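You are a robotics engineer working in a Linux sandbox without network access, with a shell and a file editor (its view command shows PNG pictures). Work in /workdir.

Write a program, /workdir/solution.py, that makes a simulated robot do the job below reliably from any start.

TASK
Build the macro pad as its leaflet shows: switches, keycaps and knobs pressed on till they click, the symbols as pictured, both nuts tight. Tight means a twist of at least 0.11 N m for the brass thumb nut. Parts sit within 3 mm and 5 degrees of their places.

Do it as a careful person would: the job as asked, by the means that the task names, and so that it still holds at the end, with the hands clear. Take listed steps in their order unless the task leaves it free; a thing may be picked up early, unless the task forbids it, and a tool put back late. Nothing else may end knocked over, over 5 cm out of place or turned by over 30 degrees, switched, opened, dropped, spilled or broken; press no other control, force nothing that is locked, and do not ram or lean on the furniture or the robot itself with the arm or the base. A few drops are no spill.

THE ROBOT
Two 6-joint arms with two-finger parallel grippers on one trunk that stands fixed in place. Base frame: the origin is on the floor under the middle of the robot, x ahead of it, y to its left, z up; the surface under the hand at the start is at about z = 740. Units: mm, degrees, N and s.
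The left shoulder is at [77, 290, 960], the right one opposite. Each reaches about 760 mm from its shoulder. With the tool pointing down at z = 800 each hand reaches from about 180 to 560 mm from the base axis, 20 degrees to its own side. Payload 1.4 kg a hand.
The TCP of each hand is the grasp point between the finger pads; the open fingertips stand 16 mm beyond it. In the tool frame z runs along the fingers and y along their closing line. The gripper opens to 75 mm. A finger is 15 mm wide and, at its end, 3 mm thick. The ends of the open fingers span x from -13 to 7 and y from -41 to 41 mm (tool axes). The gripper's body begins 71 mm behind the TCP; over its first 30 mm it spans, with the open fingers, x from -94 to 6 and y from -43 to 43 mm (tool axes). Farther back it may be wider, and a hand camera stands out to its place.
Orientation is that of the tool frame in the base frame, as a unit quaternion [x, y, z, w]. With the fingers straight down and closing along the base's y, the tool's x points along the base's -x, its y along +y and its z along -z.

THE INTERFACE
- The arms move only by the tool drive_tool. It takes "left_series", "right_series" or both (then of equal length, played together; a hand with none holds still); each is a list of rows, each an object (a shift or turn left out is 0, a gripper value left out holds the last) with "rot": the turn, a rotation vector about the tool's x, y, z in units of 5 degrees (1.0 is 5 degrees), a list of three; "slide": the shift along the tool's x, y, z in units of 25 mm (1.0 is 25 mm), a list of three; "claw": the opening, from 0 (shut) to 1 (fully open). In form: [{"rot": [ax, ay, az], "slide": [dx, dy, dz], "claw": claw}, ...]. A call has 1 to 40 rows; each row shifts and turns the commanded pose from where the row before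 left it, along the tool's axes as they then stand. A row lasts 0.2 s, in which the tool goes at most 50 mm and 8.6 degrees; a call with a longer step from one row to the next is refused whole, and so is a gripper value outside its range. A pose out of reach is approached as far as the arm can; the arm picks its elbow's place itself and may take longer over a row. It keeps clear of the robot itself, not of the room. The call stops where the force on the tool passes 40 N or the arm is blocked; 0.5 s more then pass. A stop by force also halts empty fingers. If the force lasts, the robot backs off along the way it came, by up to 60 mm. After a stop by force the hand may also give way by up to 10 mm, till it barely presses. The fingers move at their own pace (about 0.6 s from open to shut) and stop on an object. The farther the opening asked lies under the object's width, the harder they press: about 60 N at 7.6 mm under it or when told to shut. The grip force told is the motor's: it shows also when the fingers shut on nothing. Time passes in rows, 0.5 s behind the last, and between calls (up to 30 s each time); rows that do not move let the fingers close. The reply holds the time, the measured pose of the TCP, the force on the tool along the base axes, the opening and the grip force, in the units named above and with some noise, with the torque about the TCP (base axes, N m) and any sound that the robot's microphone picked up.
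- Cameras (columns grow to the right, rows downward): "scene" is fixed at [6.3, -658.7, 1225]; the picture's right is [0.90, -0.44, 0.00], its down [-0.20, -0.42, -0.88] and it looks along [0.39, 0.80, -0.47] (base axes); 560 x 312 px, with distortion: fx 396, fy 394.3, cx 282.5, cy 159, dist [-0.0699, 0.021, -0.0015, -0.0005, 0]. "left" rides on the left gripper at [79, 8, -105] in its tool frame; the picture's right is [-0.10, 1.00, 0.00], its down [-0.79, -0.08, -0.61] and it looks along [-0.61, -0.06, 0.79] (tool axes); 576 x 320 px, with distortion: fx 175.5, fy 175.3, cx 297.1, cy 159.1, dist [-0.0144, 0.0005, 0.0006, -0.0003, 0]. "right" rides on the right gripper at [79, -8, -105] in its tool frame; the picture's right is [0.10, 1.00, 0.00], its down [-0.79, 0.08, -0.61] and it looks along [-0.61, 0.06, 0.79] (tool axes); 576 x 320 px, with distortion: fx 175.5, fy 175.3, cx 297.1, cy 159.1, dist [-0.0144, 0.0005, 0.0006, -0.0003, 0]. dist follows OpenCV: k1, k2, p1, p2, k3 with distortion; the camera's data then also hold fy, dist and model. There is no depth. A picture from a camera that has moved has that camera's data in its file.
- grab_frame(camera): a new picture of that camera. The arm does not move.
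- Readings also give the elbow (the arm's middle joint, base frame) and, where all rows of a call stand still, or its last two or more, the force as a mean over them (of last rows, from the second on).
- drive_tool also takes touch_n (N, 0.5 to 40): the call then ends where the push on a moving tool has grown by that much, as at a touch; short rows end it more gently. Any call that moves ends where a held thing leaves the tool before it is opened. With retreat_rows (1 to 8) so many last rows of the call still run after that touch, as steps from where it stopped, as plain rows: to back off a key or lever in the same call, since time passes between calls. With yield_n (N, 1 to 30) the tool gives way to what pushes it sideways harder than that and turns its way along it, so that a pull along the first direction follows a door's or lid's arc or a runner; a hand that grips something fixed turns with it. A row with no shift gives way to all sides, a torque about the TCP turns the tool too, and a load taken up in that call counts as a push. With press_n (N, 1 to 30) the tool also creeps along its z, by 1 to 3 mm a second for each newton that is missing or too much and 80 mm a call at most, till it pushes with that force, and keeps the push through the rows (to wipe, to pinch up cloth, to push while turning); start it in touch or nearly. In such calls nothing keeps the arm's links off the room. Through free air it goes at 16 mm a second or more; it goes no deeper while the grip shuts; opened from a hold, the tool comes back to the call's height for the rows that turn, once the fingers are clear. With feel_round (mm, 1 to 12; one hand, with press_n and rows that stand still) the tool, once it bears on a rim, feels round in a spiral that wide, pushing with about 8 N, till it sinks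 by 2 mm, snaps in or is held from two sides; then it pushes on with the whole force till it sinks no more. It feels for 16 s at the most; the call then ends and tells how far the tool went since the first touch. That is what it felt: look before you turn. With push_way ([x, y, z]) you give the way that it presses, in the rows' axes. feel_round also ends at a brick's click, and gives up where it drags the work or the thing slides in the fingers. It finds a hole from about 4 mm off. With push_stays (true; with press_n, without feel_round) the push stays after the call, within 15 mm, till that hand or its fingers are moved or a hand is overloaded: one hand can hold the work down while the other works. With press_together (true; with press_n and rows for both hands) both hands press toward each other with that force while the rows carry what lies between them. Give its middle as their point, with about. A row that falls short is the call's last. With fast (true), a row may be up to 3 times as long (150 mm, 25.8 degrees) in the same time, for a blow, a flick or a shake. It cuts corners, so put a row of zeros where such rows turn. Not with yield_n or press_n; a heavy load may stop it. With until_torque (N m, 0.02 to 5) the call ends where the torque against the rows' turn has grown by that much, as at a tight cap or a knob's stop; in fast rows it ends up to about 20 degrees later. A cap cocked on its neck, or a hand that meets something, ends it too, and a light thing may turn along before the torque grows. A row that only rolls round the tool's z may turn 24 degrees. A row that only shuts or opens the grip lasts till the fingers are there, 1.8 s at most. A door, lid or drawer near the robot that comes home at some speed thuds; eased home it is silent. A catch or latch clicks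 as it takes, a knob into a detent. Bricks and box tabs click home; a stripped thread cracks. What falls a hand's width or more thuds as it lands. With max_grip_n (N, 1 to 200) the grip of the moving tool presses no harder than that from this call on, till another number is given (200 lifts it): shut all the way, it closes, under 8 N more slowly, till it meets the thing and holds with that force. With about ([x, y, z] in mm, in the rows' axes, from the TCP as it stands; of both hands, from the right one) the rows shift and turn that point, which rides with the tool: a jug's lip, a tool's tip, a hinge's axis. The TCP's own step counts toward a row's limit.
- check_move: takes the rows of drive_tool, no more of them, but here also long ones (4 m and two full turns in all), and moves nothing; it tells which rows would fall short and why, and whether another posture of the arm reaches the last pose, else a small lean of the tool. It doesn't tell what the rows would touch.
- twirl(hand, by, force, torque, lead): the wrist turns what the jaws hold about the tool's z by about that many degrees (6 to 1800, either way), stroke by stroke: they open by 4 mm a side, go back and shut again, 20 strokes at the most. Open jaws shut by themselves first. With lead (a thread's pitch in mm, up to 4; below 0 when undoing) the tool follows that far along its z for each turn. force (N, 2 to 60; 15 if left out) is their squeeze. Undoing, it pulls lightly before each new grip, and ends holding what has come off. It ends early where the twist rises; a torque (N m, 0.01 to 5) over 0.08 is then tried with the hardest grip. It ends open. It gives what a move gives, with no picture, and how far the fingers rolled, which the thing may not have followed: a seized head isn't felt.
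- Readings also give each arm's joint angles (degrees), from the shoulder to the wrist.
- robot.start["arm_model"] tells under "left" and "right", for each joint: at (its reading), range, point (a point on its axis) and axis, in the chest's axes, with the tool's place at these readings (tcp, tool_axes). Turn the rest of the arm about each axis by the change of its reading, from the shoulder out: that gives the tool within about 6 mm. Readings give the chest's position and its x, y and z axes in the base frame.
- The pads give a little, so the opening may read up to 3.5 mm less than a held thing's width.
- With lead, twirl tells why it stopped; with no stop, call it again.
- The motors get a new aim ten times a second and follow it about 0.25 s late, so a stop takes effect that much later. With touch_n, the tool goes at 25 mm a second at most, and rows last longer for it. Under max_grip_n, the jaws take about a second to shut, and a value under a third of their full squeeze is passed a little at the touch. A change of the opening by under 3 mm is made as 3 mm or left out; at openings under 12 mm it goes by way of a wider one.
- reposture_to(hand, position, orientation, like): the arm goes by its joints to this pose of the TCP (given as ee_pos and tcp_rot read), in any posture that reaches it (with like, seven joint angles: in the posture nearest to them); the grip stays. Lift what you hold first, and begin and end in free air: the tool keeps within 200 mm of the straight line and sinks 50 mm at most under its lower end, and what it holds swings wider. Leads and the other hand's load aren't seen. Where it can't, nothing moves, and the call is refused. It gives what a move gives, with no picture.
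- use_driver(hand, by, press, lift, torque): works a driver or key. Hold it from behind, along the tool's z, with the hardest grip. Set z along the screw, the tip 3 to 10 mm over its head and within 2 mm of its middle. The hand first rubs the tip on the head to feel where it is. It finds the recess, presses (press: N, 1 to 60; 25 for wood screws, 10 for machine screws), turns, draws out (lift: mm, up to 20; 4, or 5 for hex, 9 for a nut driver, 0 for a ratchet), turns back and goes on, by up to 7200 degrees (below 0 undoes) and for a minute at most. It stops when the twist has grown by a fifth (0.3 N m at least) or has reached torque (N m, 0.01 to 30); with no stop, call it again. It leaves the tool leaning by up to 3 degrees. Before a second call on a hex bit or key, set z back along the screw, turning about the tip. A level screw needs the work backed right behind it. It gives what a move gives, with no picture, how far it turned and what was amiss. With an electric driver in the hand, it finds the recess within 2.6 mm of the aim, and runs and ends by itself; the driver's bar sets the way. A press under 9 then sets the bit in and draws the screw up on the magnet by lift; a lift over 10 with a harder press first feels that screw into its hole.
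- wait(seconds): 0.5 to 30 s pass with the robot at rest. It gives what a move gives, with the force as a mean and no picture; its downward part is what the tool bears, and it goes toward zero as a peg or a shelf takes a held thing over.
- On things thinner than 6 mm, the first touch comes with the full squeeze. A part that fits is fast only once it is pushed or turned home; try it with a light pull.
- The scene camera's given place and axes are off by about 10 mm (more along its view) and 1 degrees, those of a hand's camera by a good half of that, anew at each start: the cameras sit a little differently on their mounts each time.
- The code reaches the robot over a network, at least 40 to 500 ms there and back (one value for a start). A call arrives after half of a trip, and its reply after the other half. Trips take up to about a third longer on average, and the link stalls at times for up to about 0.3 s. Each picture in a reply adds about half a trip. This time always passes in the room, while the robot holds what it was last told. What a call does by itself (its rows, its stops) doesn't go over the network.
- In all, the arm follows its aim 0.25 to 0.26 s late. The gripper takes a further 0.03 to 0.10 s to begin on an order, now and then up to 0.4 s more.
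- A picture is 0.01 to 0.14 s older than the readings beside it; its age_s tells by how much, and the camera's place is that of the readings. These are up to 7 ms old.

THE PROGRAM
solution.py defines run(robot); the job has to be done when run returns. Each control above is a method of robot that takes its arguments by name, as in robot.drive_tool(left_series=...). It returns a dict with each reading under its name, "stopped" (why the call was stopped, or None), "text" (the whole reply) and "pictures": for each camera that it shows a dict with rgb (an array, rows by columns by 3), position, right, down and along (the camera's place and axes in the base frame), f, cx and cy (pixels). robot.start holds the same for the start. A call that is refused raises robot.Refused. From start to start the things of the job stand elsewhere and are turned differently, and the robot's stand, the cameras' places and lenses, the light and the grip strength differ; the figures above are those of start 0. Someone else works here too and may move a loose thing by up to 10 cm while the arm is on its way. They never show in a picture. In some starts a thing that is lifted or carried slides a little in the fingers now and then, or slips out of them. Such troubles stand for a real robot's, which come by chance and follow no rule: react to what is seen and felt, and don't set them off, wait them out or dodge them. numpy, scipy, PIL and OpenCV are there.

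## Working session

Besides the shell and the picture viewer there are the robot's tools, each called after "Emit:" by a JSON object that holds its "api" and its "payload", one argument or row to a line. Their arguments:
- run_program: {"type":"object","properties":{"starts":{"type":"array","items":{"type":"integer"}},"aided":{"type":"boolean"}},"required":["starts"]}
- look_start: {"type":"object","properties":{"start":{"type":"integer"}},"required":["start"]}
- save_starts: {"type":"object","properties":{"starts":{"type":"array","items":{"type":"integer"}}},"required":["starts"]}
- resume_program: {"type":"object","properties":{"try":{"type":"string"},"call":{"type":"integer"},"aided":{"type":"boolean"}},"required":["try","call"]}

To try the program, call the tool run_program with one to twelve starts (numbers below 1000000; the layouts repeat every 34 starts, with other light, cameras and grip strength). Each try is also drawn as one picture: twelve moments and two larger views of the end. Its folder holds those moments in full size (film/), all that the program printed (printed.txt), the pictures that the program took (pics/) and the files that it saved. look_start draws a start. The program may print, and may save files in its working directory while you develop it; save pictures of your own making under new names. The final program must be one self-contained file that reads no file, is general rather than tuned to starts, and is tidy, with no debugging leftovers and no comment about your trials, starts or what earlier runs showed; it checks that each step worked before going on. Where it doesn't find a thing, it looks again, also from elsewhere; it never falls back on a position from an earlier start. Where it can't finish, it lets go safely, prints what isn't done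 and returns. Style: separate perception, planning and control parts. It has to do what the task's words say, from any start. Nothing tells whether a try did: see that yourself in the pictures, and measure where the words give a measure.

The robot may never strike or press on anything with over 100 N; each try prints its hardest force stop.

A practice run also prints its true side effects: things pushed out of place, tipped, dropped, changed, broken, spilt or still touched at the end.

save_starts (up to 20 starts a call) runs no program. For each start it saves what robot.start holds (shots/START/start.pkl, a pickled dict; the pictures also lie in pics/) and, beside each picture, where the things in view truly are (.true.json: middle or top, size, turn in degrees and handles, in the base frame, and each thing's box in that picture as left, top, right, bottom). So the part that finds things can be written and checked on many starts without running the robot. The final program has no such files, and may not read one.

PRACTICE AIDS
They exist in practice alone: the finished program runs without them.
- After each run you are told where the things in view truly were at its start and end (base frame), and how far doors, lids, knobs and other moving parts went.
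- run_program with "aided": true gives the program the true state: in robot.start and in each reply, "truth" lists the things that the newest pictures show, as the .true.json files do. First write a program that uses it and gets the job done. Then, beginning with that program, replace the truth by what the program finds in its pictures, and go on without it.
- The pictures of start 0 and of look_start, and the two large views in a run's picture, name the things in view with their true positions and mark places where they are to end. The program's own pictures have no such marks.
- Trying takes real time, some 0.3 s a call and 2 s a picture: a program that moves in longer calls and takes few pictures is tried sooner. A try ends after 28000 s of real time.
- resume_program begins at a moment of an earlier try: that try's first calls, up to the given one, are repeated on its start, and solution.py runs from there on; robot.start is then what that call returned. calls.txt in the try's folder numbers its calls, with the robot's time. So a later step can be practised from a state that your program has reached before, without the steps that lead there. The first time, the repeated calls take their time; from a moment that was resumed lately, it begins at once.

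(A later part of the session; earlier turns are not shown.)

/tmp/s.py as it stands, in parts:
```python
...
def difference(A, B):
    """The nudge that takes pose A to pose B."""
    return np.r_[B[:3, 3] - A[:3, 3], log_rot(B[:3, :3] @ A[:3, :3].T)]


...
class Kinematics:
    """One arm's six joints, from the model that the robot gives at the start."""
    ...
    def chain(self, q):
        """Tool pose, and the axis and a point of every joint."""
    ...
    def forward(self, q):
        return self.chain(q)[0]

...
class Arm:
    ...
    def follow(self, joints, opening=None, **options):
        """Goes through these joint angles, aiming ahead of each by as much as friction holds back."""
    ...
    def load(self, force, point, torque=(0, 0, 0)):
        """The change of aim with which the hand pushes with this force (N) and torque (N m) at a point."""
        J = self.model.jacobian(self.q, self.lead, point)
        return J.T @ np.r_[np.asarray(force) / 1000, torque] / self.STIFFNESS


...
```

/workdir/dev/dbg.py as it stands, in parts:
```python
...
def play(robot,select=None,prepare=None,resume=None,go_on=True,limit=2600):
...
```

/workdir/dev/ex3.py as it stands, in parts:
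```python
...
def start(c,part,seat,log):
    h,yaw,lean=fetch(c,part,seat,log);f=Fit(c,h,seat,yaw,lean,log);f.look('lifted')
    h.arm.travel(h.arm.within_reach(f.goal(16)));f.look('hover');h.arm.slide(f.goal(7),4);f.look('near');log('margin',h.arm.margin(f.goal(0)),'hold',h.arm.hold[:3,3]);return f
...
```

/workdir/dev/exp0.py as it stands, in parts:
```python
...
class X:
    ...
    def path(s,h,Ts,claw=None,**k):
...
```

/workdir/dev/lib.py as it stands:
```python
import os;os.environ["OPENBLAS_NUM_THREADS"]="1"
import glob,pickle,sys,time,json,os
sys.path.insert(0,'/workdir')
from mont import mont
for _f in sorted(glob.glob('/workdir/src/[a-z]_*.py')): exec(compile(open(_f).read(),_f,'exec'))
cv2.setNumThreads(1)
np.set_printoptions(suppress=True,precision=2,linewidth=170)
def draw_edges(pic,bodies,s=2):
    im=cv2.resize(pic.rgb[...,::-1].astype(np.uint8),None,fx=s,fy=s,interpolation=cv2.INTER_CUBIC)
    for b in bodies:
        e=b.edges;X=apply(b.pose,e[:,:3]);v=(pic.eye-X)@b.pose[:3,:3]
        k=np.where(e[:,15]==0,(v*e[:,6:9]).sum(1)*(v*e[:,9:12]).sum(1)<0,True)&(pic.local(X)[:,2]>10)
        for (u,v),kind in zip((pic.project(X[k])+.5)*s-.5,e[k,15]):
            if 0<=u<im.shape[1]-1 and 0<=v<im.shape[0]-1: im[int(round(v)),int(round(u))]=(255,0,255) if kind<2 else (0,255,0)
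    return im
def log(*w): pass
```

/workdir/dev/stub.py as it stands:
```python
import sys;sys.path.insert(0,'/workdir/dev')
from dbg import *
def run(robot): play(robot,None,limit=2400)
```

```bash
cd /workdir; cat src/g_planning.py
```

```text
# =============================================================================
# Planning: how to take a part, and where to put it down on the way
# =============================================================================
YAWS = np.arange(-180, 180, 15.0)
LEANS = np.array([-35, -25, -12, 0, 10, 20, 30, 38, 45.0])
DOWN = np.array([[tool_down(yaw, lean) for lean in LEANS] for yaw in YAWS])
HOVER = 22.0
REGRASP_COST = 9.0
BULK = np.vstack([corners(*piece) for piece in (PALM, SLIDEWAY, CAMERA, WRIST)])
OUTER = np.vstack([BULK, corners((-4, -41, 0), (7, 41, 16)), (0, 0, -270)])


def hand_points(opening):
    """Points on the hand's surface, close together near the fingertips, and the room that each needs."""
    points = []
    for z in (16, 13, 10, 7, 3, -1, -6, -12, -22, -35, -50):
        back, thick = (np.interp(-z, -FINGER[:, 0], FINGER[:, i]) for i in (1, 2))
        across = np.linspace(back, FINGER_FRONT, 5 if z > 0 else 6)
        points += [(x, side * (opening / 2 + t), z) for x in across for side in (-1, 1) for t in (0, thick)]
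    points += [(x, y, -64) for x in np.linspace(-94, 8, 6) for y in np.linspace(-47, 47, 5)]
    points = np.vstack([points, BULK])
    return points, np.clip(0.06 * (np.linalg.norm(points - (0, 0, FINGER_TIP), axis=1) - 20), 0, 7)


def outer_points(tools):
    """The corners of the hand in one pose or in each of a stack."""
    return OUTER @ np.swapaxes(tools[..., :3, :3], -1, -2) + tools[..., None, :3, 3]


class Leaflet:
    """The leaflet behind the board, a sheet that leans back from its foot. Till it has been seen,
    it is taken to stand close to the board."""

    def __init__(self):
        self.stand((BOARD[0] + 60, 0), 0)

    def stand(self, foot, yaw):
        width, height = LEAFLET
        self.pose = pose(rot_z(yaw) @ rot_y(LEAFLET_LEAN), (*foot, TABLE_Z))
        self.normal = -self.pose[:3, 0]
        self.sheet = box(self.pose, (-3, -width - 4, 0), (3, width + 4, height))
        self.solid = (*box(self.pose, (-2, -width - 6, -60), (150, width + 6, height + 5)), 0)

    def room(self, tools):
        return distance(outer_points(tools), self.solid).min(-1)


class Part:
    """A small part, the seat that it has been put in, if any, and whether it is `fast` there. One that is `lost`
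    needs a new look. The `guesses` are what it might be: (merit, kind, pose), its own kind first."""

    def __init__(self, guesses):
        (_, self.kind, self.pose), self.guesses = guesses[0], guesses
        self.seat, self.fast, self.lost, self.presses = None, False, False, 0
        self.votes = np.zeros(len(lookalikes(self.kind, self.pose)))

    @property
    def upright(self):
        return tilt_of(self.pose) < 10

    def vote(self, picture):
        """Weighs in one more picture which way the part faces. Tells whether that turned it."""
        ways = lookalikes(self.kind, self.pose)
        if len(ways) == 1 or len(ways) != len(self.votes):
            return False
        self.votes += picture_votes(picture, self.kind, self.pose)
        best = self.votes.argmax()
        self.pose, self.votes = ways[best], np.roll(self.votes, -best)
        return best != 0

    @property
    def legible(self):
        return (self.votes[0] - self.votes[1:] > 45).all()

    def solid(self):
        half = 6.5 if self.kind is SWITCH and self.seat else self.kind.width / 2
        return self.pose, np.array([half, half, self.kind.height / 2]), 1.5 if self.kind.period else half


class Seat:
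    """A place on the case. The part's underside is at the height `mouth` as it enters and has found its way
    once it is `sunk` lower. The `forces` press it down to `home`; a nut is screwed down instead."""
    SIZES = {"switch": (0.0, 1.1, -6.0, (15,)), "keycap": (9.8, 1.0, 7.0, (14, 22)),
             "nut": (STUD_HEIGHT, 1.7, FRAME_HEIGHT, ()), "knob": (SHAFT_HEIGHT, 0.9, 6.5, (12, 20, 28))}
    YAW = -90.0

    def __init__(self, case, kind, y):
        self.case, self.kind, self.y = case, kind, y
        self.mouth, self.sunk, self.home, self.forces = self.SIZES[kind.family]

    def at(self, height):
        return self.case.pose @ pose(rot_z(self.YAW), (0, self.y, height + self.kind.height / 2))

    def bears(self, part):
        return part.upright and np.linalg.norm((part.pose[:3, 3] - self.at(0)[:3, 3])[:2]) < 3.5


def distance(points, solid):
    """How far points lie outside a box whose upright edges are rounded."""
    T, half, radius = solid
    out = np.abs((points - T[:3, 3]) @ T[:3, :3]) - half
    for a, b, rounding in ((0, 1, radius), (0, 2, 0)):
        u, v = out[..., a] + rounding, out[..., b] + rounding
        out[..., a] = np.hypot(np.maximum(u, 0), np.maximum(v, 0)) + np.minimum(np.maximum(u, v), 0) - rounding
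    return out[..., 0]


def clearance(tools, opening, solids, care=1.0):
    """The spare room between the hand and the table or these solids, for each of a stack of tool poses."""
    local, room = hand_points(opening)
    room = care * room
    points = local @ tools[:, :3, :3].transpose(0, 2, 1) + tools[:, None, :3, 3]
    least = (points[..., 2] - TABLE_Z - room).min(1)
    for solid in solids:
        T, half, _ = solid
        near = np.linalg.norm(points[..., :2] - T[:2, 3], axis=-1) < np.linalg.norm(half) + 15
        near &= points[..., 2] < T[2, 3] + np.abs(T[2, :3]) @ half + 15
        gaps = np.full(near.shape, 15.0)
        gaps[near] = distance(points[near], solid)
        least = np.minimum(least, (gaps - room).min(1))
    return least


def room_cost(room):
    return np.where(room > -0.5, np.maximum(2.5 - room, 0) ** 2, np.inf)


def reach_cost(arm, tools, hover=HOVER, ease=16.0):
    """A stretched arm is unsteady: the cost grows as the joints' margin falls under `ease`."""
    above = tools.copy()
    above[..., 2, 3] += hover
    margin = np.minimum(arm.margin(tools), arm.margin(above) + 3)
    return np.where(margin > 1, (np.maximum(ease - margin, 0) / 5) ** 2, np.inf) + arm.crowding(tools)


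def lean_cost(leans):
    """The more the hand leans, the flatter the camera looks at the work."""
    return np.where(leans > 0, leans / 14 + (np.maximum(leans - 28, 0) / 8) ** 2, -leans / 9)


def tool_poses(R, middles, offset):
    """Tool poses of orientations R that have a part's middle at this offset; stacks are broadcast."""
    places = middles - (R @ np.asarray(offset, float)[..., None])[..., 0]
    T = np.zeros(places.shape[:-1] + (4, 4))
    T[..., :3, :3], T[..., :3, 3], T[..., 3, 3] = R, places, 1
    return T


def pad_point(lean):
    """Where a part's middle should lie between the finger pads: near the lowest corner of a leaning hand."""
    return np.stack(np.broadcast_arrays(1.5 + 2.5 * np.clip(np.divide(lean, 20), -1.4, 1), 0.0, 13.0), -1)


def square_yaws(kind, R):
    """The yaws of the tool at which the fingers close squarely on the part's sides."""
    if not kind.period and abs(R[2, 2]) > 0.97:
        return YAWS
    normals = R.T[:2] if kind.period else [unit(np.cross(UP, R[:, 2]))]
    return np.array([wrap(np.degrees(np.arctan2(-n[0], n[1])) + half) for n in normals if abs(n[2]) < 0.5
                     for half in (0, 180)])


def squared(kind, R):
    """The part's orientation in the tool frame once the fingers have pressed its sides flat."""
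    normal = max(R.T[:2], key=lambda n: abs(n[1])) if kind.period else unit(np.eye(3)[1] - R[1, 2] * R[:, 2])
    return exp_rot(np.cross(normal * np.sign(normal[1]), (0, 1, 0))) @ R


def free_spots(solids):
    """Places on the mat, off the case's way, where a part may be put down, and a cost for the cramped ones."""
    spots = np.array([(x, y, 8) for x in np.arange(-96, 97, 24.0) for y in np.arange(-275, 276, 25.0)])
    spots = spots[~inside(spots, (90, 160), (CASE_X, 0))]
    room = np.min([distance(spots, solid) for solid in solids[1:]], axis=0)
    return spots[room > 21], 0.1 * np.maximum(45 - room[room > 21], 0)


def free_spot(arm, solids):
    """A pose of the tool, as it leans now, in which it sets the held part down on a free place."""
    spots, cramped = free_spots(solids)
    axes = np.array([rot_z(yaw) @ arm.tool[:3, :3] for yaw in YAWS])
    tools = tool_poses(axes, spots[:, None], arm.hold[:3, 3])
    costs = reach_cost(arm, tools) + cramped[:, None] + np.linalg.norm(spots - arm.tool[:3, 3], axis=1)[:, None] / 200
    tools, costs = tools.reshape(-1, 4, 4), costs.ravel()
    best = np.argsort(costs)[:60]
    return tools[best[(costs[best] + np.minimum(room_cost(clearance(tools[best], 28, solids[1:])), 50)).argmin()]]


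class Grip:
    """One way to take a part: the arm, the tool's pose and the part's pose in the tool frame."""

    def __init__(self, arm, part, tool, yaw, lean, opening, square, cost):
        self.arm, self.tool, self.yaw, self.lean = arm, tool, yaw, lean
        self.opening, self.square, self.cost = opening, square, cost
        self.hold = inverse(tool) @ part.pose
        if square:
            self.hold[:3, :3] = squared(part.kind, self.hold[:3, :3])


class Planner:
    """Chooses the next pick of a part, and either its seat or a free spot on the mat to take it to.
    After failures, `whim` adds chance to the costs, so that other ways get their turn."""
    SHIFTS = [((0, 0, 0), 0.0), ((0, 0, 1.4), 0.7), ((-2.5, 0, 0.5), 2.0), ((2.5, 0, 0.5), 2.0),
              ((2.5, 0, 3.5), 9.0)]
    GAPS = [(5.0, 0.0), (3.0, 1.5), (1.8, 4.0)]

    def __init__(self, arms, solids, part, seat, whim):
        self.arms, self.solids, self.part, self.kind, self.seat = arms, solids, part, part.kind, seat
        self.whim = whim
        self.grips = list(self._grips(1.0, YAWS)) or list(self._grips(0.3, np.arange(-180, 180, 5.0)))
        self.entries = [self._entry_costs(arm) for arm in arms]

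    def _grips(self, care, yaws):
        R, middle = self.part.pose[:3, :3], self.part.pose[:3, 3]
        true_yaws = square_yaws(self.kind, R)
        others = [yaw for yaw in yaws if np.abs(wrap(true_yaws - yaw)).min(initial=90) > 10]
        if abs(R[2, 2]) < 0.97:
            others += list(wrap(true_yaws + 90))
        for i, yaw in enumerate(np.r_[true_yaws, others]):
            square = i < len(true_yaws)
            skew = abs(wrap(true_yaws - yaw, 90)).min(initial=20)
            leans = LEANS if square else LEANS[2:]
            width = np.ptp(self.kind.points @ (R.T @ tool_down(yaw)[:, 1]))
            axes = np.array([tool_down(yaw, lean) for lean in leans])
            offsets = pad_point(leans * (R[2, 2] > 0.97 or not square))[:, None] + [shift for shift, _ in self.SHIFTS]
            shallow = np.where(leans, 2.0, 1.2) * (self.kind is SWITCH and self.part.upright)
            tools = tool_poses(axes[:, None], middle + np.outer(shallow, UP)[:, None], offsets)
            flat = tools.reshape(-1, 4, 4)
            reach = [reach_cost(arm, tools) for arm in self.arms]
            if not np.isfinite(reach).any():
                continue
            shut = clearance(flat, width, self.solids, care)
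            costs = np.array([room_cost(np.minimum(clearance(flat, width + 2 * gap, self.solids, care), shut)) + extra
                              for gap, extra in self.GAPS]).reshape(len(self.GAPS), *tools.shape[:2])
            costs += np.array([extra for _, extra in self.SHIFTS]) + skew / 6
            for arm, arm_cost in zip(self.arms, reach):
                for j, lean in enumerate(leans):
                    total = costs[:, j] + arm_cost[j]
                    gap, shift = np.unravel_index(total.argmin(), total.shape)
                    if np.isfinite(total.min()):
                        yield Grip(arm, self.part, tools[j, shift], yaw, lean, width + 2 * self.GAPS[gap][0], square,
                                   total.min() + self.whim())

    def _entry_costs(self, arm):
        """The cost of fitting the part, for each yaw (from the case's) and lean of the tool."""
        entry = self.seat.at(self.seat.mouth)
        tools = tool_poses(self.seat.case.pose[:3, :3] @ DOWN, entry[:3, 3], pad_point(LEANS))
        cost = reach_cost(arm, tools, 12, 23) + lean_cost(LEANS)
        possible = np.isfinite(cost)
        tools[..., 2, 3] -= 3
        room = clearance(tools[possible], self.kind.width + 2, self.solids)
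        cost[possible] += np.where(room > -2.5, np.maximum(2 - room, 0), np.inf)
        return cost + self.whim(cost.shape)

    def _fits(self, spin):
        """The yaws, as indices, at which a tool that is turned by `spin` from the part can fit it."""
        if not self.kind.period:
            return np.arange(len(YAWS))
        return np.flatnonzero(np.abs(wrap(YAWS - spin - self.seat.YAW, self.kind.period)) < 7.6)

    def _entry(self, arm, R, yaw, lean):
        """The least cost, and the yaw for it, of fitting an upright part of orientation R from this grip."""
        fits = self._fits(yaw - yaw_of(R))
        costs = self.entries[self.arms.index(arm)][fits, np.searchsorted(LEANS, lean)]
        return costs.min(), YAWS[fits[costs.argmin()]]

    def direct(self):
        """The best way straight to the seat: (cost, grip, yaw of the tool there)."""
        ways = [(np.inf, None, None)]
        for grip in self.grips if self.part.upright else []:
            if grip.square:
                cost, yaw = self._entry(grip.arm, self.part.pose, grip.yaw, grip.lean)
                ways.append((grip.cost + cost, grip, yaw))
        return min(ways, key=lambda way: way[0])

    def _landing(self, R):
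        """The tilt in which a part let go in this orientation comes to rest, and the risk that it does not."""
        tilt = tilt_of(R)
        rest = min(self.kind.rests, key=lambda rest: abs(rest - tilt) - 6 * (rest == 0))
        return rest, ((rest - tilt) / 11) ** 2 + 8 * (abs(rest - tilt) > 33)

    def _next_grips(self, R):
        """For a part at rest in orientation R: (arm's index, yaw, lean's index, cost of what is then left)."""
        tilt = tilt_of(R)
        for yaw in square_yaws(self.kind, R):
            for j, lean in enumerate(LEANS):
                for i, arm in enumerate(self.arms):
                    if tilt < 1:
                        left = self._entry(arm, R, yaw, lean)[0]
                    else:
                        turned = [tool_down(0, end) @ tool_down(yaw, lean).T @ R for end in LEANS[[0, -1]]]
                        left = min(REGRASP_COST * (1.5 + 1.5 * np.ceil(rest / 110) + 3 * (rest > tilt - 20)) + risk
                                   for rest, risk in map(self._landing, turned))
                    if np.isfinite(left):
                        yield i, yaw, j, left

    def staged(self):
        """The best way to a spot on the mat that brings the part nearer to its seat: (cost, grip, tool's pose)."""
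        spots, cramped = free_spots(self.solids)
        tools = tool_poses(DOWN, spots[:, None, None], pad_point(0))
        reach = np.array([reach_cost(arm, tools) for arm in self.arms])
        prospects, ways = {}, []
        for grip in self.grips:
            for j, lean in enumerate(LEANS):
                R = tool_down(0, lean) @ grip.hold[:3, :3]
                rest, risk = self._landing(R)
                if lean != grip.lean and (self.part.upright or not grip.square):
                    continue
                if tilt_of(R) % 180 > 0.1:
                    R = turn(unit(np.cross(UP, R[:, 2])), np.radians(rest - tilt_of(R))) @ R
                yaws = np.r_[square_yaws(self.kind, R)[:1], yaw_of(R) * bool(self.kind.period)]
                key = rest, *np.rint(wrap(yaws) / 15), *np.rint(R[:, 2])
                if key not in prospects:
                    prospects[key] = np.full(reach.shape[1:3], np.inf)
                    for i, yaw, k, left in self._next_grips(R):
                        costs = np.roll(reach[i, :, :, k], -round(yaw / 15), axis=1) + left
                        prospects[key] = np.minimum(prospects[key], costs)
                costs = reach[self.arms.index(grip.arm), :, :, j] + prospects[key]
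                costs = costs + cramped[:, None] + np.linalg.norm(spots - self.part.pose[:3, 3], axis=1)[:, None] / 300
                costs += grip.cost + risk + REGRASP_COST + abs(lean) / 40
                for best in np.argsort(costs, axis=None)[:6 + 400 // len(self.grips)]:
                    spot, yaw = np.unravel_index(best, costs.shape)
                    ways.append((costs[spot, yaw], grip, spots[spot], DOWN[yaw, j]))
        best = np.inf, None, None
        for cost, grip, spot, axes in sorted(ways, key=lambda way: way[0]):
            if cost >= best[0]:
                break
            tool = resting(self.kind, axes @ grip.hold[:3, :3], spot) @ inverse(grip.hold)
            tool[2, 3] += max(0, 1.2 - apply(tool, hand_points(0)[0])[:, 2].min())
            cost += room_cost(clearance(tool[None], grip.opening, self.solids[1:]) - 1)[0]
            best = min(best, (cost, grip, tool), key=lambda way: way[0])
        return best


SIGHTS = [(rot_y(-23) @ UP, 0.0), (rot_y(-6) @ UP, 3.0)]   # lines from the camera clear of the fingers; their cost
LOOK_OPENING = 20.0


def best_view(arms, solids, point, distances, others, whim):
    """The arm and the tool's pose for a picture of the point, from another side than these pictures."""
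    ways = []
    for arm, (rank, far), (sight, extra) in product(arms, enumerate(distances), SIGHTS):
        tools = tool_poses(DOWN[:, 2:].reshape(-1, 3, 3), point, arm.model.mount[:3, 3] + far * sight)
        rays = tools[:, :3, :3] @ sight
        cost = reach_cost(arm, tools, 0) + 2 * arm.crowding(tools) + whim(len(tools))
        cost += extra + 2 * rank + 3 * arm.parked + ((np.degrees(np.arccos(-rays[:, 2])) - 35) / 14) ** 2
        cost += tools[:, :2, 0] @ (np.clip(point[:2], -BOARD + 60, BOARD - 60) - point[:2]) / 60
        for other in others:
            cost += 8 * np.exp(-((rays - unit(point - other.eye)) ** 2).sum(1) / 0.5 ** 2)
        cost += 10 * behind(point - 3 * UP, point - far * rays, [solid[:2] for solid in solids])
        ways += [(value, arm, tool) for value, tool in zip(cost, tools) if np.isfinite(value)]
    for _, arm, tool in sorted(ways, key=lambda way: way[0]):
        if arm.leaflet.room(tool) > 20 and clearance(tool[None], LOOK_OPENING, solids)[0] > 7:
            return arm, tool
    return None, None


def best_grasp(arms, solids, places, yaws, opening, offset, whim):
    """The cheapest way to have a point of the hand at each of these poses in turn: (cost, arm, yaw, lean)."""
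    leans = LEANS[3:8]
    axes = np.array([[tool_down(yaw, lean) for lean in leans] for yaw in yaws])
    tools = np.array([T @ tool_poses(axes, np.zeros(3), offset) for T in places])
    room = room_cost(clearance(tools[0].reshape(-1, 4, 4), opening, solids)).reshape(axes.shape[:2])
    costs = np.array([reach_cost(arm, tools, 15, 23).sum(0) + room + lean_cost(leans) for arm in arms])
    costs += whim(costs.shape)
    arm, yaw, lean = np.unravel_index(costs.argmin(), costs.shape)
    return costs.min(), arms[arm], yaws[yaw], leans[lean]


def fingertip(lean):
    """The lowest point of the shut fingers."""
    return np.array([1.5 + 5.5 * np.sign(lean), 0, FINGER_TIP])


def nut_tool(middle, yaw, lean):
    """The tool's pose for turning a nut by its knurled rim."""
    return tool_poses(tool_down(yaw, lean), middle + 2 * UP, pad_point(lean) - 1.5 * UP)


def best_stroke(arms, solids, middle):
    """The longest easy stroke round a nut: the arm, the tool's lean and its yaws, clockwise."""
    yaws, ways = np.arange(200, -201, -5.0), []
    for lean in LEANS[3:7]:
        tools = np.array([nut_tool(middle, yaw, lean) for yaw in yaws])
        free = clearance(tools, NUT.width + 9, solids) > 0
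        for arm in arms:
            easy = np.r_[False, free & (arm.margin(tools) > 9) & (arm.crowding(tools) < 4), False]
            for first, last in np.flatnonzero(np.diff(easy)).reshape(-1, 2):
                spare = max(0, last - first - (25 if lean else 37)) // 2
                stroke = yaws[first + spare:last - spare]
                ways.append((np.ptp(stroke) - 2 * lean + spare, arm, lean, stroke))
    return max(ways, key=lambda way: way[0], default=(0, None, 0, []))[1:]
```

```bash
cd /workdir/dev; export OMP_NUM_THREADS=1 OPENBLAS_NUM_THREADS=1; cat > /tmp/b.py <<'E'
import sys;sys.path.insert(0,'/workdir/dev')
from rp import *
def moves(d):
    M=[]
    with open(d+'/moves.pk','rb') as f:
        while 1:
            try: M.append(pickle.load(f))
            except EOFError: break
    return M
R=[]
for d in sorted(glob.glob('/workdir/runs/04[1-5]_start*')):
    for m in moves(d):
        if m['by']=='correct' and not m['stopped']: R.append(np.r_[np.degrees(m['q'][2]),np.degrees(m['aims'][-1]-m['q']),int(d.split('start')[-1]),m['n'],m['hand']=='left'])
R=np.array(R)
for a,b in zip((0,25,30,35,40,45,50,60,80),(25,30,35,40,45,50,60,80,180)):
    k=(R[:,0]>=a)&(R[:,0]<b)
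    if k.any(): print(a,b,k.sum(),'mean',R[k,1:7].mean(0).round(2),'sd',R[k,1:7].std(0).round(2),'p98',np.percentile(np.abs(R[k,3]),98).round(1))
k=R[:,0]<45
for s in np.unique(R[k,7]):
    for h in (0,1):
        kk=k&(R[:,7]==s)&(R[:,9]==h)
        if kk.sum()>5: print(int(s),h,kk.sum(),R[kk,0].mean().round(),R[kk,2:5].mean(0).round(2),R[kk,2:5].std(0).round(2))
st=pickle.load(open('/workdir/shots/16/start.pkl','rb'))
K=Kinematics(st,'right');print(np.degrees(K.offsets),np.degrees(K.low),np.degrees(K.high),np.abs(K.links))
E
python /tmp/b.py; grep -n "^10[67][0-9]" ../runs/045_start16/calls.txt | cut -c1-260 | sed -n 5,20p
```

```text
0 25 56 mean [-0.21 -0.66  1.54 -0.5  -0.16 -0.12] sd [0.18 1.3  2.73 1.52 0.24 0.31] p98 6.6
25 30 37 mean [-0.35 -0.83  1.86 -0.76 -0.16 -0.34] sd [0.24 1.   2.04 1.13 0.32 0.4 ] p98 5.8
30 35 119 mean [-0.1  -0.35  0.45 -0.18  0.03 -0.05] sd [0.24 0.84 1.42 0.86 0.3  0.27] p98 4.6
35 40 291 mean [-0.07 -0.15  0.02 -0.04 -0.05 -0.01] sd [0.18 0.66 0.86 0.58 0.27 0.28] p98 2.2
40 45 430 mean [-0.04 -0.09 -0.11 -0.03 -0.06  0.07] sd [0.21 0.64 0.69 0.51 0.3  0.29] p98 1.8
45 50 542 mean [-0.04 -0.12 -0.03 -0.03 -0.06  0.02] sd [0.21 0.68 0.58 0.46 0.31 0.26] p98 1.4
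50 60 943 mean [-0.02 -0.16 -0.04 -0.07 -0.04 -0.01] sd [0.23 0.74 0.43 0.5  0.41 0.32] p98 1.0
60 80 1432 mean [-0.03 -0.1   0.09 -0.13  0.01 -0.02] sd [0.25 0.79 0.51 0.48 0.41 0.29] p98 1.4
80 180 2701 mean [ 0.03  0.1   0.04 -0.12 -0.04  0.02] sd [0.24 0.63 0.32 0.41 0.36 0.31] p98 0.8
1 0 15 38.0 [ 0.27 -0.31  0.07] [0.52 0.63 0.4 ]
2 0 50 43.0 [-0.05  0.   -0.04] [0.65 0.65 0.47]
2 1 23 43.0 [-0.09 -0.48  0.12] [0.59 0.85 0.56]
3 0 34 40.0 [-0.24 -0.08  0.1 ] [0.55 0.5  0.36]
3 1 17 37.0 [-0.06 -0.26  0.02] [0.6  0.59 0.57]
6 0 43 39.0 [-0.09  0.08 -0.2 ] [0.67 0.8  0.44]
6 1 19 44.0 [-0.03 -0.14 -0.06] [0.77 0.46 0.48]
7 0 29 40.0 [-0.07 -0.01 -0.13] [0.64 0.59 0.48]
7 1 18 44.0 [-0.06  0.59 -0.45] [0.64 1.08 0.6 ]
8 0 18 41.0 [ 0.18  0.11 -0.12] [0.42 0.58 0.44]
8 1 33 39.0 [-0.26 -0.07 -0.07] [0.51 0.66 0.46]
9 1 16 18.0 [-0.3   0.74 -0.26] [1.33 1.89 1.27]
11 0 19 43.0 [-0.26  0.   -0.02] [0.61 0.44 0.35]
12 1 87 34.0 [-0.51  1.27 -0.48] [1.14 2.44 1.29]
13 1 72 27.0 [-0.47  1.24 -0.34] [1.04 2.01 1.12]
14 0 32 37.0 [-0.04 -0.05  0.04] [0.65 0.56 0.5 ]
16 0 86 39.0 [-0.1  -0.44  0.2 ] [0.62 0.87 0.56]
17 0 20 35.0 [-0.29  0.31 -0.29] [0.5  0.66 0.46]
18 0 21 44.0 [-0.22 -0.14  0.12] [0.57 0.28 0.36]
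18 1 60 35.0 [-0.02 -0.04  0.1 ] [0.72 0.85 0.63]
19 1 85 40.0 [-0.35  0.27 -0.42] [0.73 0.75 0.57]
24 0 129 39.0 [-0.24 -0.12  0.03] [0.62 0.54 0.5 ]
[ 0.01 90.01 13.75 75.65 -0.01  0.01] [-148.  -88.    2.  -88.    2. -118.] [173. 118. 175.  88. 178. 118.] [ 45.53 264.04 252.25  74.02]
1064:1064 2407.2 s grab_frame
1065:1065 2409.2 s drive_tool
1066:1066 2410.4 s drive_tool
1067:1067 2411.6 s drive_tool
1068:1068 2412.8 s drive_tool
1069:1069 2413.8 s drive_tool
1070:1070 2414.8 s drive_tool
1071:1071 2415.8 s drive_tool
1072:1072 2416.8 s drive_tool
1073:1073 2417.8 s drive_tool
1074:1074 2418.2 s grab_frame
1075:1075 2419.4 s drive_tool
1076:1076 2420.4 s drive_tool
1077:1077 2421.6 s drive_tool
1078:1078 2422.6 s drive_tool
1079:1079 2423.6 s drive_tool
```

```bash
cd /workdir/dev; export OMP_NUM_THREADS=1 OPENBLAS_NUM_THREADS=1; cat > /tmp/b.py <<'E'
import sys;sys.path.insert(0,'/workdir/dev')
from rp import *
def moves(d):
    M=[]
    with open(d+'/moves.pk','rb') as f:
        while 1:
            try: M.append(pickle.load(f))
            except EOFError: break
    return M
def show(S,hand,a,b):
    st=pickle.load(open(f'/workdir/shots/{S}/start.pkl','rb'));K=Kinematics(st,hand)
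    for m in moves(f'/workdir/runs/045_start{S}'):
        if a<=m['n']<=b:
            A=m['aims'][-1];q=m['q']
            def rr(q):
                T,ax,P=K.chain(q);return np.linalg.norm(P[3]-P[1])
            d=difference(K.forward(A),K.forward(q))
            print(m['n'],m['by'][:4],'aim',np.degrees(A[1:4]).round(1),'q',np.degrees(q[1:4]).round(1),'r aim %.1f r %.1f'%(rr(A),rr(q)),'d',d[:3].round(1),np.degrees(d[3:]).round(1),m['stopped'] or '')
show(16,'right',1063,1099)
E
python /tmp/b.py; grep -E "TROUBLE" ../runs/045_start1[23]/log.txt | cut -c1-150
```

```text
1063 foll aim [74.7 30.3 72.8] q [73.3 32.2 71.7] r aim 510.9 r 509.6 d [ 0.3 -1.5  3.5] [ 0.3 -0.4 -0.7] 
1065 foll aim [74.7 33.6 70.1] q [74.5 32.8 70.7] r aim 508.6 r 509.2 d [ 1.5 -0.9  4.6] [ 0.2 -0.3 -0.2] 
1066 corr aim [73.8 32.4 70.1] q [74.3 30.9 70.8] r aim 509.5 r 510.5 d [ 2.  -2.   1.6] [ 0.1 -0.2 -0.3] 
1067 corr aim [75.1 32.7 71.7] q [74.9 32.4 71.8] r aim 509.2 r 509.5 d [ 2.5 -2.2  3.7] [ 0.1 -0.5 -0.1] 
1068 corr aim [74.1 31.9 71.1] q [74.8 30.6 71.8] r aim 509.8 r 510.7 d [ 0.7 -2.3 -1.1] [-0.1  0.1  0. ] 
1069 corr aim [75.4 32.  72.2] q [75.1 31.8 72.2] r aim 509.7 r 509.9 d [ 2.9 -1.7  3.9] [ 0.1 -0.7  0.2] 
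1070 corr aim [74.3 31.4 71.4] q [75.1 31.1 72.1] r aim 510.2 r 510.4 d [-3.7 -2.8 -5.6] [-0.3  1.1 -0. ] 
1071 corr aim [74.3 31.3 71.1] q [74.8 31.4 71.2] r aim 510.3 r 510.2 d [-2.4 -2.3 -5.3] [-0.2  0.7 -0.2] 
1072 corr aim [74.3 31.3 71.7] q [74.8 30.7 72. ] r aim 510.3 r 510.7 d [ 0.  -1.3 -1.9] [-0.1  0.2 -0.2] 
1073 corr aim [75.4 31.4 71.9] q [74.8 32.5 71. ] r aim 510.2 r 509.4 d [ 0.8 -0.7  0.3] [-0.  -0.4 -0.1] 
1075 corr aim [74.  31.3 72.1] q [74.5 32.3 71.5] r aim 510.3 r 509.5 d [-3.8 -1.5 -8.7] [-0.1  1.  -0.5] 
1076 corr aim [74.  31.3 71.2] q [74.2 32.1 70.5] r aim 510.3 r 509.7 d [-1.8 -0.7 -5.3] [-0.1  0.4 -0.3] 
1077 corr aim [74.7 32.4 71.9] q [74.1 35.6 70.2] r aim 509.5 r 506.9 d [-6.1 -0.4 -8.3] [-0.4  1.  -0.3] 
1078 corr aim [72.8 33.5 69.6] q [73.8 34.8 69.2] r aim 508.6 r 507.6 d [ -7.9  -1.7 -14.6] [-0.6  1.9 -0.3] 
1079 corr aim [72.5 33.3 70. ] q [73.6 33.7 69.8] r aim 508.8 r 508.5 d [ -4.6  -1.8 -12.2] [-0.5  1.3 -0.3] 
1080 corr aim [72.5 33.3 70.5] q [72.4 35.3 69.3] r aim 508.8 r 507.2 d [-3.5 -1.7 -8.3] [-0.5  0.7 -0.1] 
1081 corr aim [73.1 35.7 70.2] q [72.6 36.1 69.7] r aim 506.9 r 506.5 d [ 1.8 -1.2  2.7] [-0.2 -0.6 -0.2] 
1082 corr aim [73.1 35.6 68.9] q [72.6 35.8 68.8] r aim 506.9 r 506.8 d [ 1.4 -1.7  4. ] [-0.  -0.4 -0.4] 
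1084 foll aim [74.5 34.9 68. ] q [73.2 35.8 67.9] r aim 507.5 r 506.8 d [0.4 0.4 7.6] [ 0.3 -0.4 -0.3] 
1085 corr aim [74.8 36.1 68. ] q [73.9 36.  68.1] r aim 506.5 r 506.6 d [3.8 0.6 8.9] [ 0.5 -1.  -0.3] 
1086 corr aim [73.2 35.7 68. ] q [73.9 36.1 68. ] r aim 506.8 r 506.5 d [-4.3 -0.8 -8. ] [-0.1  1.1 -0.3] 
1087 corr aim [72.9 35.5 68. ] q [73.6 34.3 68.6] r aim 507.0 r 508.0 d [ 0.7  0.5 -0.4] [ 0.3  0.1 -0.1] 
1088 corr aim [74.4 35.9 69. ] q [73.2 35.8 69.3] r aim 506.7 r 506.7 d [ 3.   0.6 11. ] [ 0.3 -0.9 -0. ] 
1089 corr aim [74.7 36.1 67.9] q [73.4 36.9 67.9] r aim 506.5 r 505.8 d [ 1.3 -0.3  8.4] [-0.  -0.6  0.1] 
1090 corr aim [72.7 36.  67.3] q [73.2 35.6 68.1] r aim 506.6 r 506.9 d [-3.  -0.5 -2.8] [-0.3  0.8  0.2] 
1091 corr aim [74.  36.2 67.3] q [73.4 36.3 67.4] r aim 506.4 r 506.3 d [0.7 0.8 4.4] [-0.1 -0.3  0.2] 
1092 corr aim [74.  36.3 67.9] q [73.5 37.1 67.5] r aim 506.4 r 505.6 d [-1.   0.8  0.6] [-0.1 -0.   0.2] 
1094 corr aim [72.7 36.2 66.8] q [73.4 36.7 66.8] r aim 506.4 r 506.0 d [-4.  -3.  -8.8] [-0.3  1.1  0.2] 
1095 corr aim [72.6 36.2 67.3] q [73.2 35.6 67.9] r aim 506.5 r 506.9 d [-1.1 -2.9 -3.3] [-0.3  0.5  0.3] 
1096 corr aim [74.  36.4 67.2] q [73.4 37.6 66.5] r aim 506.2 r 505.1 d [-0.1 -2.7  0.1] [-0.1 -0.1  0.2] 
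1097 corr aim [72.6 36.2 67.3] q [73.2 37.  66.9] r aim 506.4 r 505.7 d [-3.4 -2.9 -8.9] [-0.  1. -0.] 
1099 fing aim [73.1 36.8 66.9] q [73.1 36.8 67.1] r aim 505.9 r 505.9 d [-0.3 -0.9 -0.1] [-0.1  0.1 -0. ] 
../runs/045_start12/log.txt:1037 TROUBLE the fingers do not get round the blue keycap 
../runs/045_start12/log.txt:1114 TROUBLE the blue keycap is not in its seat 
../runs/045_start13/log.txt:887 TROUBLE the green keycap is not where it was 
../runs/045_start13/log.txt:1096 TROUBLE the fingers do not get round the white keycap 
```

```bash
cd /workdir; cat > solution.py <<'E'
import sys;sys.path.insert(0,'/workdir/dev')
from dbg import *
def run(robot):
    job=Job(robot);arm=job.cell.arms[1];K=arm.kinematics;rng=np.random.default_rng(0)
    def rr(q):
        T,ax,P=K.chain(q);return np.linalg.norm(P[3]-P[1])
    for el in (32,):
        q0=np.radians([0,62,el,70,80,-60])
        arm.follow([arm.q+(q0-arm.q)*s for s in np.linspace(.1,1,10)])
        print('at',np.degrees(arm.q).round(1),K.forward(arm.q)[:3,3].round())
        for name in ('zero','one','one+0','split','one','rot only'):
            out=[];out2=[]
            for i in range(12):
                a=q0+np.radians([0,(-1)**i*.9,0,(-1)**(i//2)*.5,0,0])*(name!='zero')
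                if name=='rot only': a=q0+np.radians([0,0,0,(-1)**(i)*.6,0,0])
                aims=[a]*4 if name=='one+0' else [arm.aim+(a-arm.aim)*s for s in (.25,.5,.75,1)] if name=='split' else [a]
                arm.play(aims);out.append(rr(arm.q)-rr(a));out2.append(np.degrees(arm.q-a)[1])
            print(el,name,np.round(out,1),np.round(out2,1))
E
```

```text
(no output)
```

Emit:
{"api": "run_program", "payload": {
  "starts": [16],
  "aided": true
}}

```text
start 16: the program ran to its end; ended at 96 s after 73 calls; force stops 0; side effects: none; picture: runs/046_start16/film.png
truly, at the start (base frame, mm): wooden top frame middle [365.0, -70.0, 765.0], turned -90.0 degrees; key switch middle [314.0, 204.0, 760.0], turned -49.0 degrees; key switch middle [596.0, 118.0, 748.0], turned 157.0 degrees; key switch middle [505.0, 304.0, 748.0], turned -49.0 degrees; key switch middle [323.0, 155.0, 760.0], turned 11.0 degrees; key switch middle [286.0, -100.0, 747.0], turned 85.0 degrees; brass thumb nut middle [516.0, 87.0, 759.0], turned -80.0 degrees; brass thumb nut middle [417.0, 207.0, 759.0], turned -173.0 degrees; white keycap middle [583.0, -211.0, 746.0], turned -84.0 degrees; green keycap middle [390.0, -226.0, 758.0], turned 0.0 degrees; red keycap middle [572.0, -272.0, 746.0], turned 107.0 degrees; blue keycap middle [598.0, -335.0, 746.0], turned 12.0 degrees; yellow keycap middle [522.0, -430.0, 746.0], turned -157.0 degrees; encoder knob middle [502.0, -270.0, 760.0], turned 37.0 degrees; encoder knob middle [442.0, -389.0, 748.0], turned 107.0 degrees; macro pad board middle [425.0, -70.0, 751.0], turned -90.0 degrees
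truly, at the end (base frame, mm): wooden top frame middle [365.0, -70.0, 765.0], turned -90.0 degrees; key switch middle [314.0, 204.0, 760.0], turned -49.0 degrees; key switch middle [596.0, 118.0, 748.0], turned 157.0 degrees; key switch middle [505.0, 304.0, 748.0], turned -49.0 degrees; key switch middle [323.0, 155.0, 760.0], turned 11.0 degrees; key switch middle [286.0, -100.0, 747.0], turned 85.0 degrees; brass thumb nut middle [516.0, 87.0, 759.0], turned -80.0 degrees; brass thumb nut middle [417.0, 207.0, 759.0], turned -173.0 degrees; white keycap middle [583.0, -211.0, 746.0], turned -84.0 degrees; green keycap middle [390.0, -226.0, 758.0], turned 0.0 degrees; red keycap middle [572.0, -272.0, 746.0], turned 107.0 degrees; blue keycap middle [598.0, -335.0, 746.0], turned 12.0 degrees; yellow keycap middle [522.0, -430.0, 746.0], turned -157.0 degrees; encoder knob middle [502.0, -270.0, 760.0], turned 37.0 degrees; encoder knob middle [442.0, -389.0, 748.0], turned 107.0 degrees; macro pad case middle [480.0, -70.0, 770.0], turned -90.0 degrees
at [ -0.1  61.8  32.5  69.2  80.  -60.2] [ 610. -310.  886.]
32 zero [0.1 0.1 0.1 0.1 0.1 0.1 0.1 0.1 0.1 0.1 0.1 0.1] [-0.2 -0.1 -0.1 -0.1 -0.1 -0.1 -0.1 -0.1 -0.1 -0.1 -0.1 -0.1]
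32 one [-0.6 -0.7 -0.8 -0.9 -0.6 -0.4 -1.3 -0.5 -0.2 -0.3 -0.2  0.4] [-0.5  0.8 -0.8  0.8 -1.   0.9 -0.7  1.  -0.9  0.8 -0.8  1.2]
32 one+0 [ 0.1  1.1 -0.3 -0.4 -0.8 -0.2 -0.2 -1.1 -1.  -0.7 -0.   0.5] [-0.   1.5 -0.1  1.  -1.   0.6 -1.   0.2 -1.3  0.4 -0.9  1.1]
32 split [-0.5  0.5 -0.5  0.1 -0.5  0.3 -0.7  0.1 -0.9  0.5 -1.1  0.6] [-0.6  0.8 -0.6  1.  -0.6  1.  -0.8  1.  -1.   0.9 -0.7  1.2]
32 one [-0.   1.  -0.7 -0.6 -0.7 -0.3 -0.8 -0.4  0.2  0.4 -1.2 -0.1] [-0.5  1.2 -0.5  1.1 -0.6  1.  -0.7  0.8 -0.3  1.4 -0.3  0.8]
32 rot only [ 0.   0.7  0.   0.3 -0.8  0.2  0.3  1.  -0.5  0.  -0.2  0.3] [-0.2 -0.1 -0.  -0.   0.1 -0.1 -0.   0.3  0.3  0.3  0.3  0.2]
```

```bash
cd /workdir; cp dev/stub.py solution.py; grep -B1 "TROUBLE.*not where it was" runs/0{36,37,38,39,40,41,42,45}_*/log.txt | grep hover | sed -E 's/runs\/0([0-9]+)_start([0-9]+)\/log.txt-/\1 \2 /' | cut -c1-170; echo; grep -h "hover" runs/04[125]_*/log.txt | awk '{print $3, $6}' | sort -n | awk '$1<130 || $2>30' | tr '\n' ';'
```

```text
36 0 396 hover 141 155 319 9.20 [173.1 -32.7 -5.1]y90t110 [170.7 -32.8 -5.5]y86t99 #396 <sw [172 -35 -5] y-88 t118>
36 15 1011 hover 484 508 507 52.3 [-138.6 -174.1 -3.4]y0t0 [-138.6 -174.1 -3.4]y0t0 #1011 <knob [-139 -174 -4] y-166 t0>
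36 22 685 hover -545 -582 -373 32.2 [-158.6 -306.2 -5.3]y29t0 [-150.3 -309.1 -3.7]y-161t105 #685 <->
36 22 812 hover 107 92.8 482 0.20 [-49.7 -2.9 6.1]y62t0 [-46.6 -3.9 5.1]y60t0 #812 <green [-47 -4 6] y60 t0>
36 4 1059 hover 157 145 641 0.32 [206.1 -258.0 -5.2]y168t0 [207.8 -260.7 -5.8]y172t0 #1059 <blue [207 -260 -6] y172 t0>
41 1 675 hover -131 -139 -54.3 28.7 [-136.3 119.3 -3.0]y-83t89 [-130.5 113.3 -3.2]y101t38 #675 <->
41 1 708 hover 142 140 352 3.74 [-178.8 173.6 -2.9]y23t95 [-177.2 171.5 -2.9]y-75t89 #708 <nut [-178 173 -4] y-73 t90>
41 10 223 hover 142 130 556 0.24 [-109.1 44.3 8.1]y-4t0 [-109.1 41.7 7.9]y-2t0 #223 <sw [-109 45 8] y88 t0>
41 10 232 hover 87.8 85.7 481 0.63 [-107.7 44.5 8.0]y-2t0 [-109.0 41.8 8.2]y-2t0 #232 <sw [-109 45 8] y88 t0>
41 10 406 hover 217 199 620 2.38 [-109.1 43.7 8.6]y-2t0 [-108.8 44.8 7.6]y-1t0 #406 <sw [-109 45 8] y88 t0>
41 10 1451 hover 56.8 60.3 382 3.04 [126.6 -255.5 0.4]y95t47 [136.1 -256.1 -7.3]y-37t0 #1451 <yellow [134 -256 -6] y-37 t0>
41 18 430 hover 37.6 38.8 350 19.5 [-73.3 248.3 8.0]y142t0 [-74.3 247.1 8.2]y61t0 #430 <sw [-74 247 8] y148 t0>
41 18 809 hover -117 -138 184 0.42 [17.7 51.8 28.2]y6t0 [21.3 51.6 29.1]y-8t29 #809 <sw [20 61 22] y89 t0>
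41 18 1063 hover -158 -161 -23.6 82.0 [16.4 5.0 28.1]y3t0 [17.7 9.2 25.0]y138t105 #1063 <sw [18 4 23] y-91 t0>
41 18 1523 hover -145 -134 282 1.74 [11.1 8.6 30.6]y-80t35 [17.2 3.5 24.0]y-2t0 #1523 <sw [18 4 23] y-91 t0>
41 24 960 hover 69.4 74.7 398 18.2 [17.2 -116.6 35.4]y-160t87 [19.6 -120.7 35.9]y21t35 #960 <nut [18 -117 38] y-38 t0>
41 24 969 hover 253 267 463 1.45 [19.1 -120.0 35.8]y121t91 [18.4 -117.2 36.1]y0t0 #969 <nut [18 -117 38] y-38 t0>
41 24 1576 hover 128 143 798 76.1 [-81.5 -164.5 13.7]y-83t45 [-85.5 -165.4 6.2]y0t0 #1576 <knob [-94 -166 8] y76 t0>
41 5 337 hover 118 91.7 100 274 [-139.0 78.9 -4.0]y76t0 [-139.6 79.0 -4.3]y73t0 #337 <sw [-139 79 -4] y167 t0>
41 5 346 hover 62.9 37.6 43.6 303 [-139.1 78.7 -4.0]y76t0 [-138.8 78.8 -3.9]y73t0 #346 <sw [-139 79 -4] y167 t0>
41 5 355 hover 88.0 83.7 93.0 306 [-139.0 78.9 -3.9]y77t0 [-139.5 78.9 -4.2]y73t0 #355 <sw [-139 79 -4] y167 t0>
41 7 289 hover 386 384 380 57.6 [156.2 247.8 -4.0]y27t0 [156.4 247.6 -4.4]y28t0 #289 <sw [156 248 -4] y118 t0>
42 6 827 hover 24.7 29.9 377 0.19 [130.4 -141.6 -0.1]y110t43 [135.0 -138.8 -7.4]y144t0 #827 <green [134 -139 -6] y143 t0>
42 8 802 hover -295 -314 -252 33.3 [127.7 -287.8 1.3]y68t50 [128.4 -286.0 -1.4]y-103t56 #802 <red [149 -291 -6] y-106 t180>
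42 9 340 hover 207 211 223 62.0 [171.1 178.5 -4.1]y-123t79 [172.2 177.5 -4.3]y-124t83 #340 <sw [171 179 -4] y148 t79>
42 9 1011 hover 115 122 247 0.37 [-93.4 -150.7 9.1]y0t0 [-91.9 -154.3 11.5]y155t93 #1011 <knob [-98 -150 11] y148 t86>
42 9 1070 hover 375 420 558 13.8 [-95.0 -147.8 9.0]y0t0 [-98.9 -145.1 14.2]y41t44 #1070 <knob [-97 -147 8] y36 t180>
42 9 1079 hover 477 501 1246 0.65 [-90.9 -149.2 13.9]y38t47 [-96.3 -147.3 12.6]y0t0 #1079 <knob [-97 -147 8] y36 t180>
42 9 1088 hover 521 520 1329 7.22 [-97.2 -146.8 13.9]y-60t53 [-96.4 -148.0 10.0]y0t0 #1088 <knob [-97 -147 8] y36 t180>
42 9 1097 hover 290 327 457 26.9 [-95.5 -146.5 8.5]y0t180 [-98.4 -144.2 9.5]y0t0 #1097 <knob [-97 -147 8] y36 t180>
45 110 758 hover 5.75 -4.66 -64.6 12.1 [126.4 -280.5 0.9]y79t51 [129.3 -283.6 -5.3]y-107t93 #758 <red [138 -286 -3] y-106 t96>
45 110 1329 hover 266 266 500 2.50 [-107.4 33.5 11.4]y136t93 [-108.0 34.8 11.3]y-84t86 #1329 <knob [-99 27 11] y135 t90>
45 13 887 hover -177 -203 -285 55.7 [-131.8 -32.0 -0.3]y-56t41 [-132.8 -32.2 -5.9]y-88t0 #887 <green [-148 -40 -6] y-71 t180>
45 16 1019 hover 17.9 20.7 23.3 17.3 [157.3 -141.1 -5.6]y-83t0 [157.3 -140.7 -6.0]y-83t0 #1019 <white [158 -141 -6] y-84 t0>
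45 16 1028 hover -42.0 -39.4 -47.1 17.7 [157.0 -141.3 -5.6]y-83t0 [156.9 -140.0 -6.6]y-83t0 #1028 <white [158 -141 -6] y-84 t0>
45 16 1037 hover 17.3 23.6 24.0 19.0 [157.4 -141.0 -5.7]y-85t0 [157.4 -141.3 -5.5]y-85t0 #1037 <white [158 -141 -6] y-84 t0>
45 16 1046 hover 19.8 20.8 23.1 19.1 [157.0 -141.1 -5.6]y-83t0 [157.1 -140.8 -6.1]y-85t0 #1046 <white [158 -141 -6] y-84 t0>
45 16 1055 hover 28.4 30.6 40.9 13.3 [157.1 -141.1 -5.7]y-83t0 [157.0 -140.1 -6.7]y-84t0 #1055 <white [158 -141 -6] y-84 t0>
45 16 1183 hover 195 198 174 49.5 [-77.9 23.2 8.8]y-132t105 [-76.8 23.1 8.6]y-123t106 #1183 <white [-78 22 9] y-132 t104>
45 9 322 hover 175 179 207 46.5 [171.0 178.7 -4.0]y-122t79 [172.3 177.7 -4.3]y-122t83 #322 <sw [171 179 -4] y148 t79>
45 9 332 hover 185 186 201 47.4 [171.3 178.8 -4.1]y-119t79 [173.1 177.6 -4.6]y-118t82 #332 <sw [171 179 -4] y148 t79>
45 9 342 hover 210 212 238 47.9 [171.3 178.6 -4.0]y-121t79 [173.3 177.1 -4.9]y-119t83 #342 <sw [171 179 -4] y148 t79>

-295 33.3;-177 55.7;-158 82.0;-145 1.74;-131 28.7;-117 0.42;-42.0 17.7;5.75 12.1;17.3 19.0;17.9 17.3;19.8 19.1;24.7 0.19;28.4 13.3;37.6 19.5;55.1 7.71;56.8 3.04;62.9 303;69.4 18.2;87.8 0.63;88.0 306;95.1 0.88;96.8 2.91;97.1 32.2;115 0.37;116 15.1;118 274;121 16.7;128 76.1;175 46.5;185 47.4;195 49.5;207 62.0;210 47.9;249 32.6;281 31.0;329 39.7;358 42.7;365 34.5;386 57.6;515 30.5;552 31.7;559 41.1;567 36.4;grep: runs/039_*/log.txt: No such file or directory
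grep: runs/040_*/log.txt: No such file or directory
```

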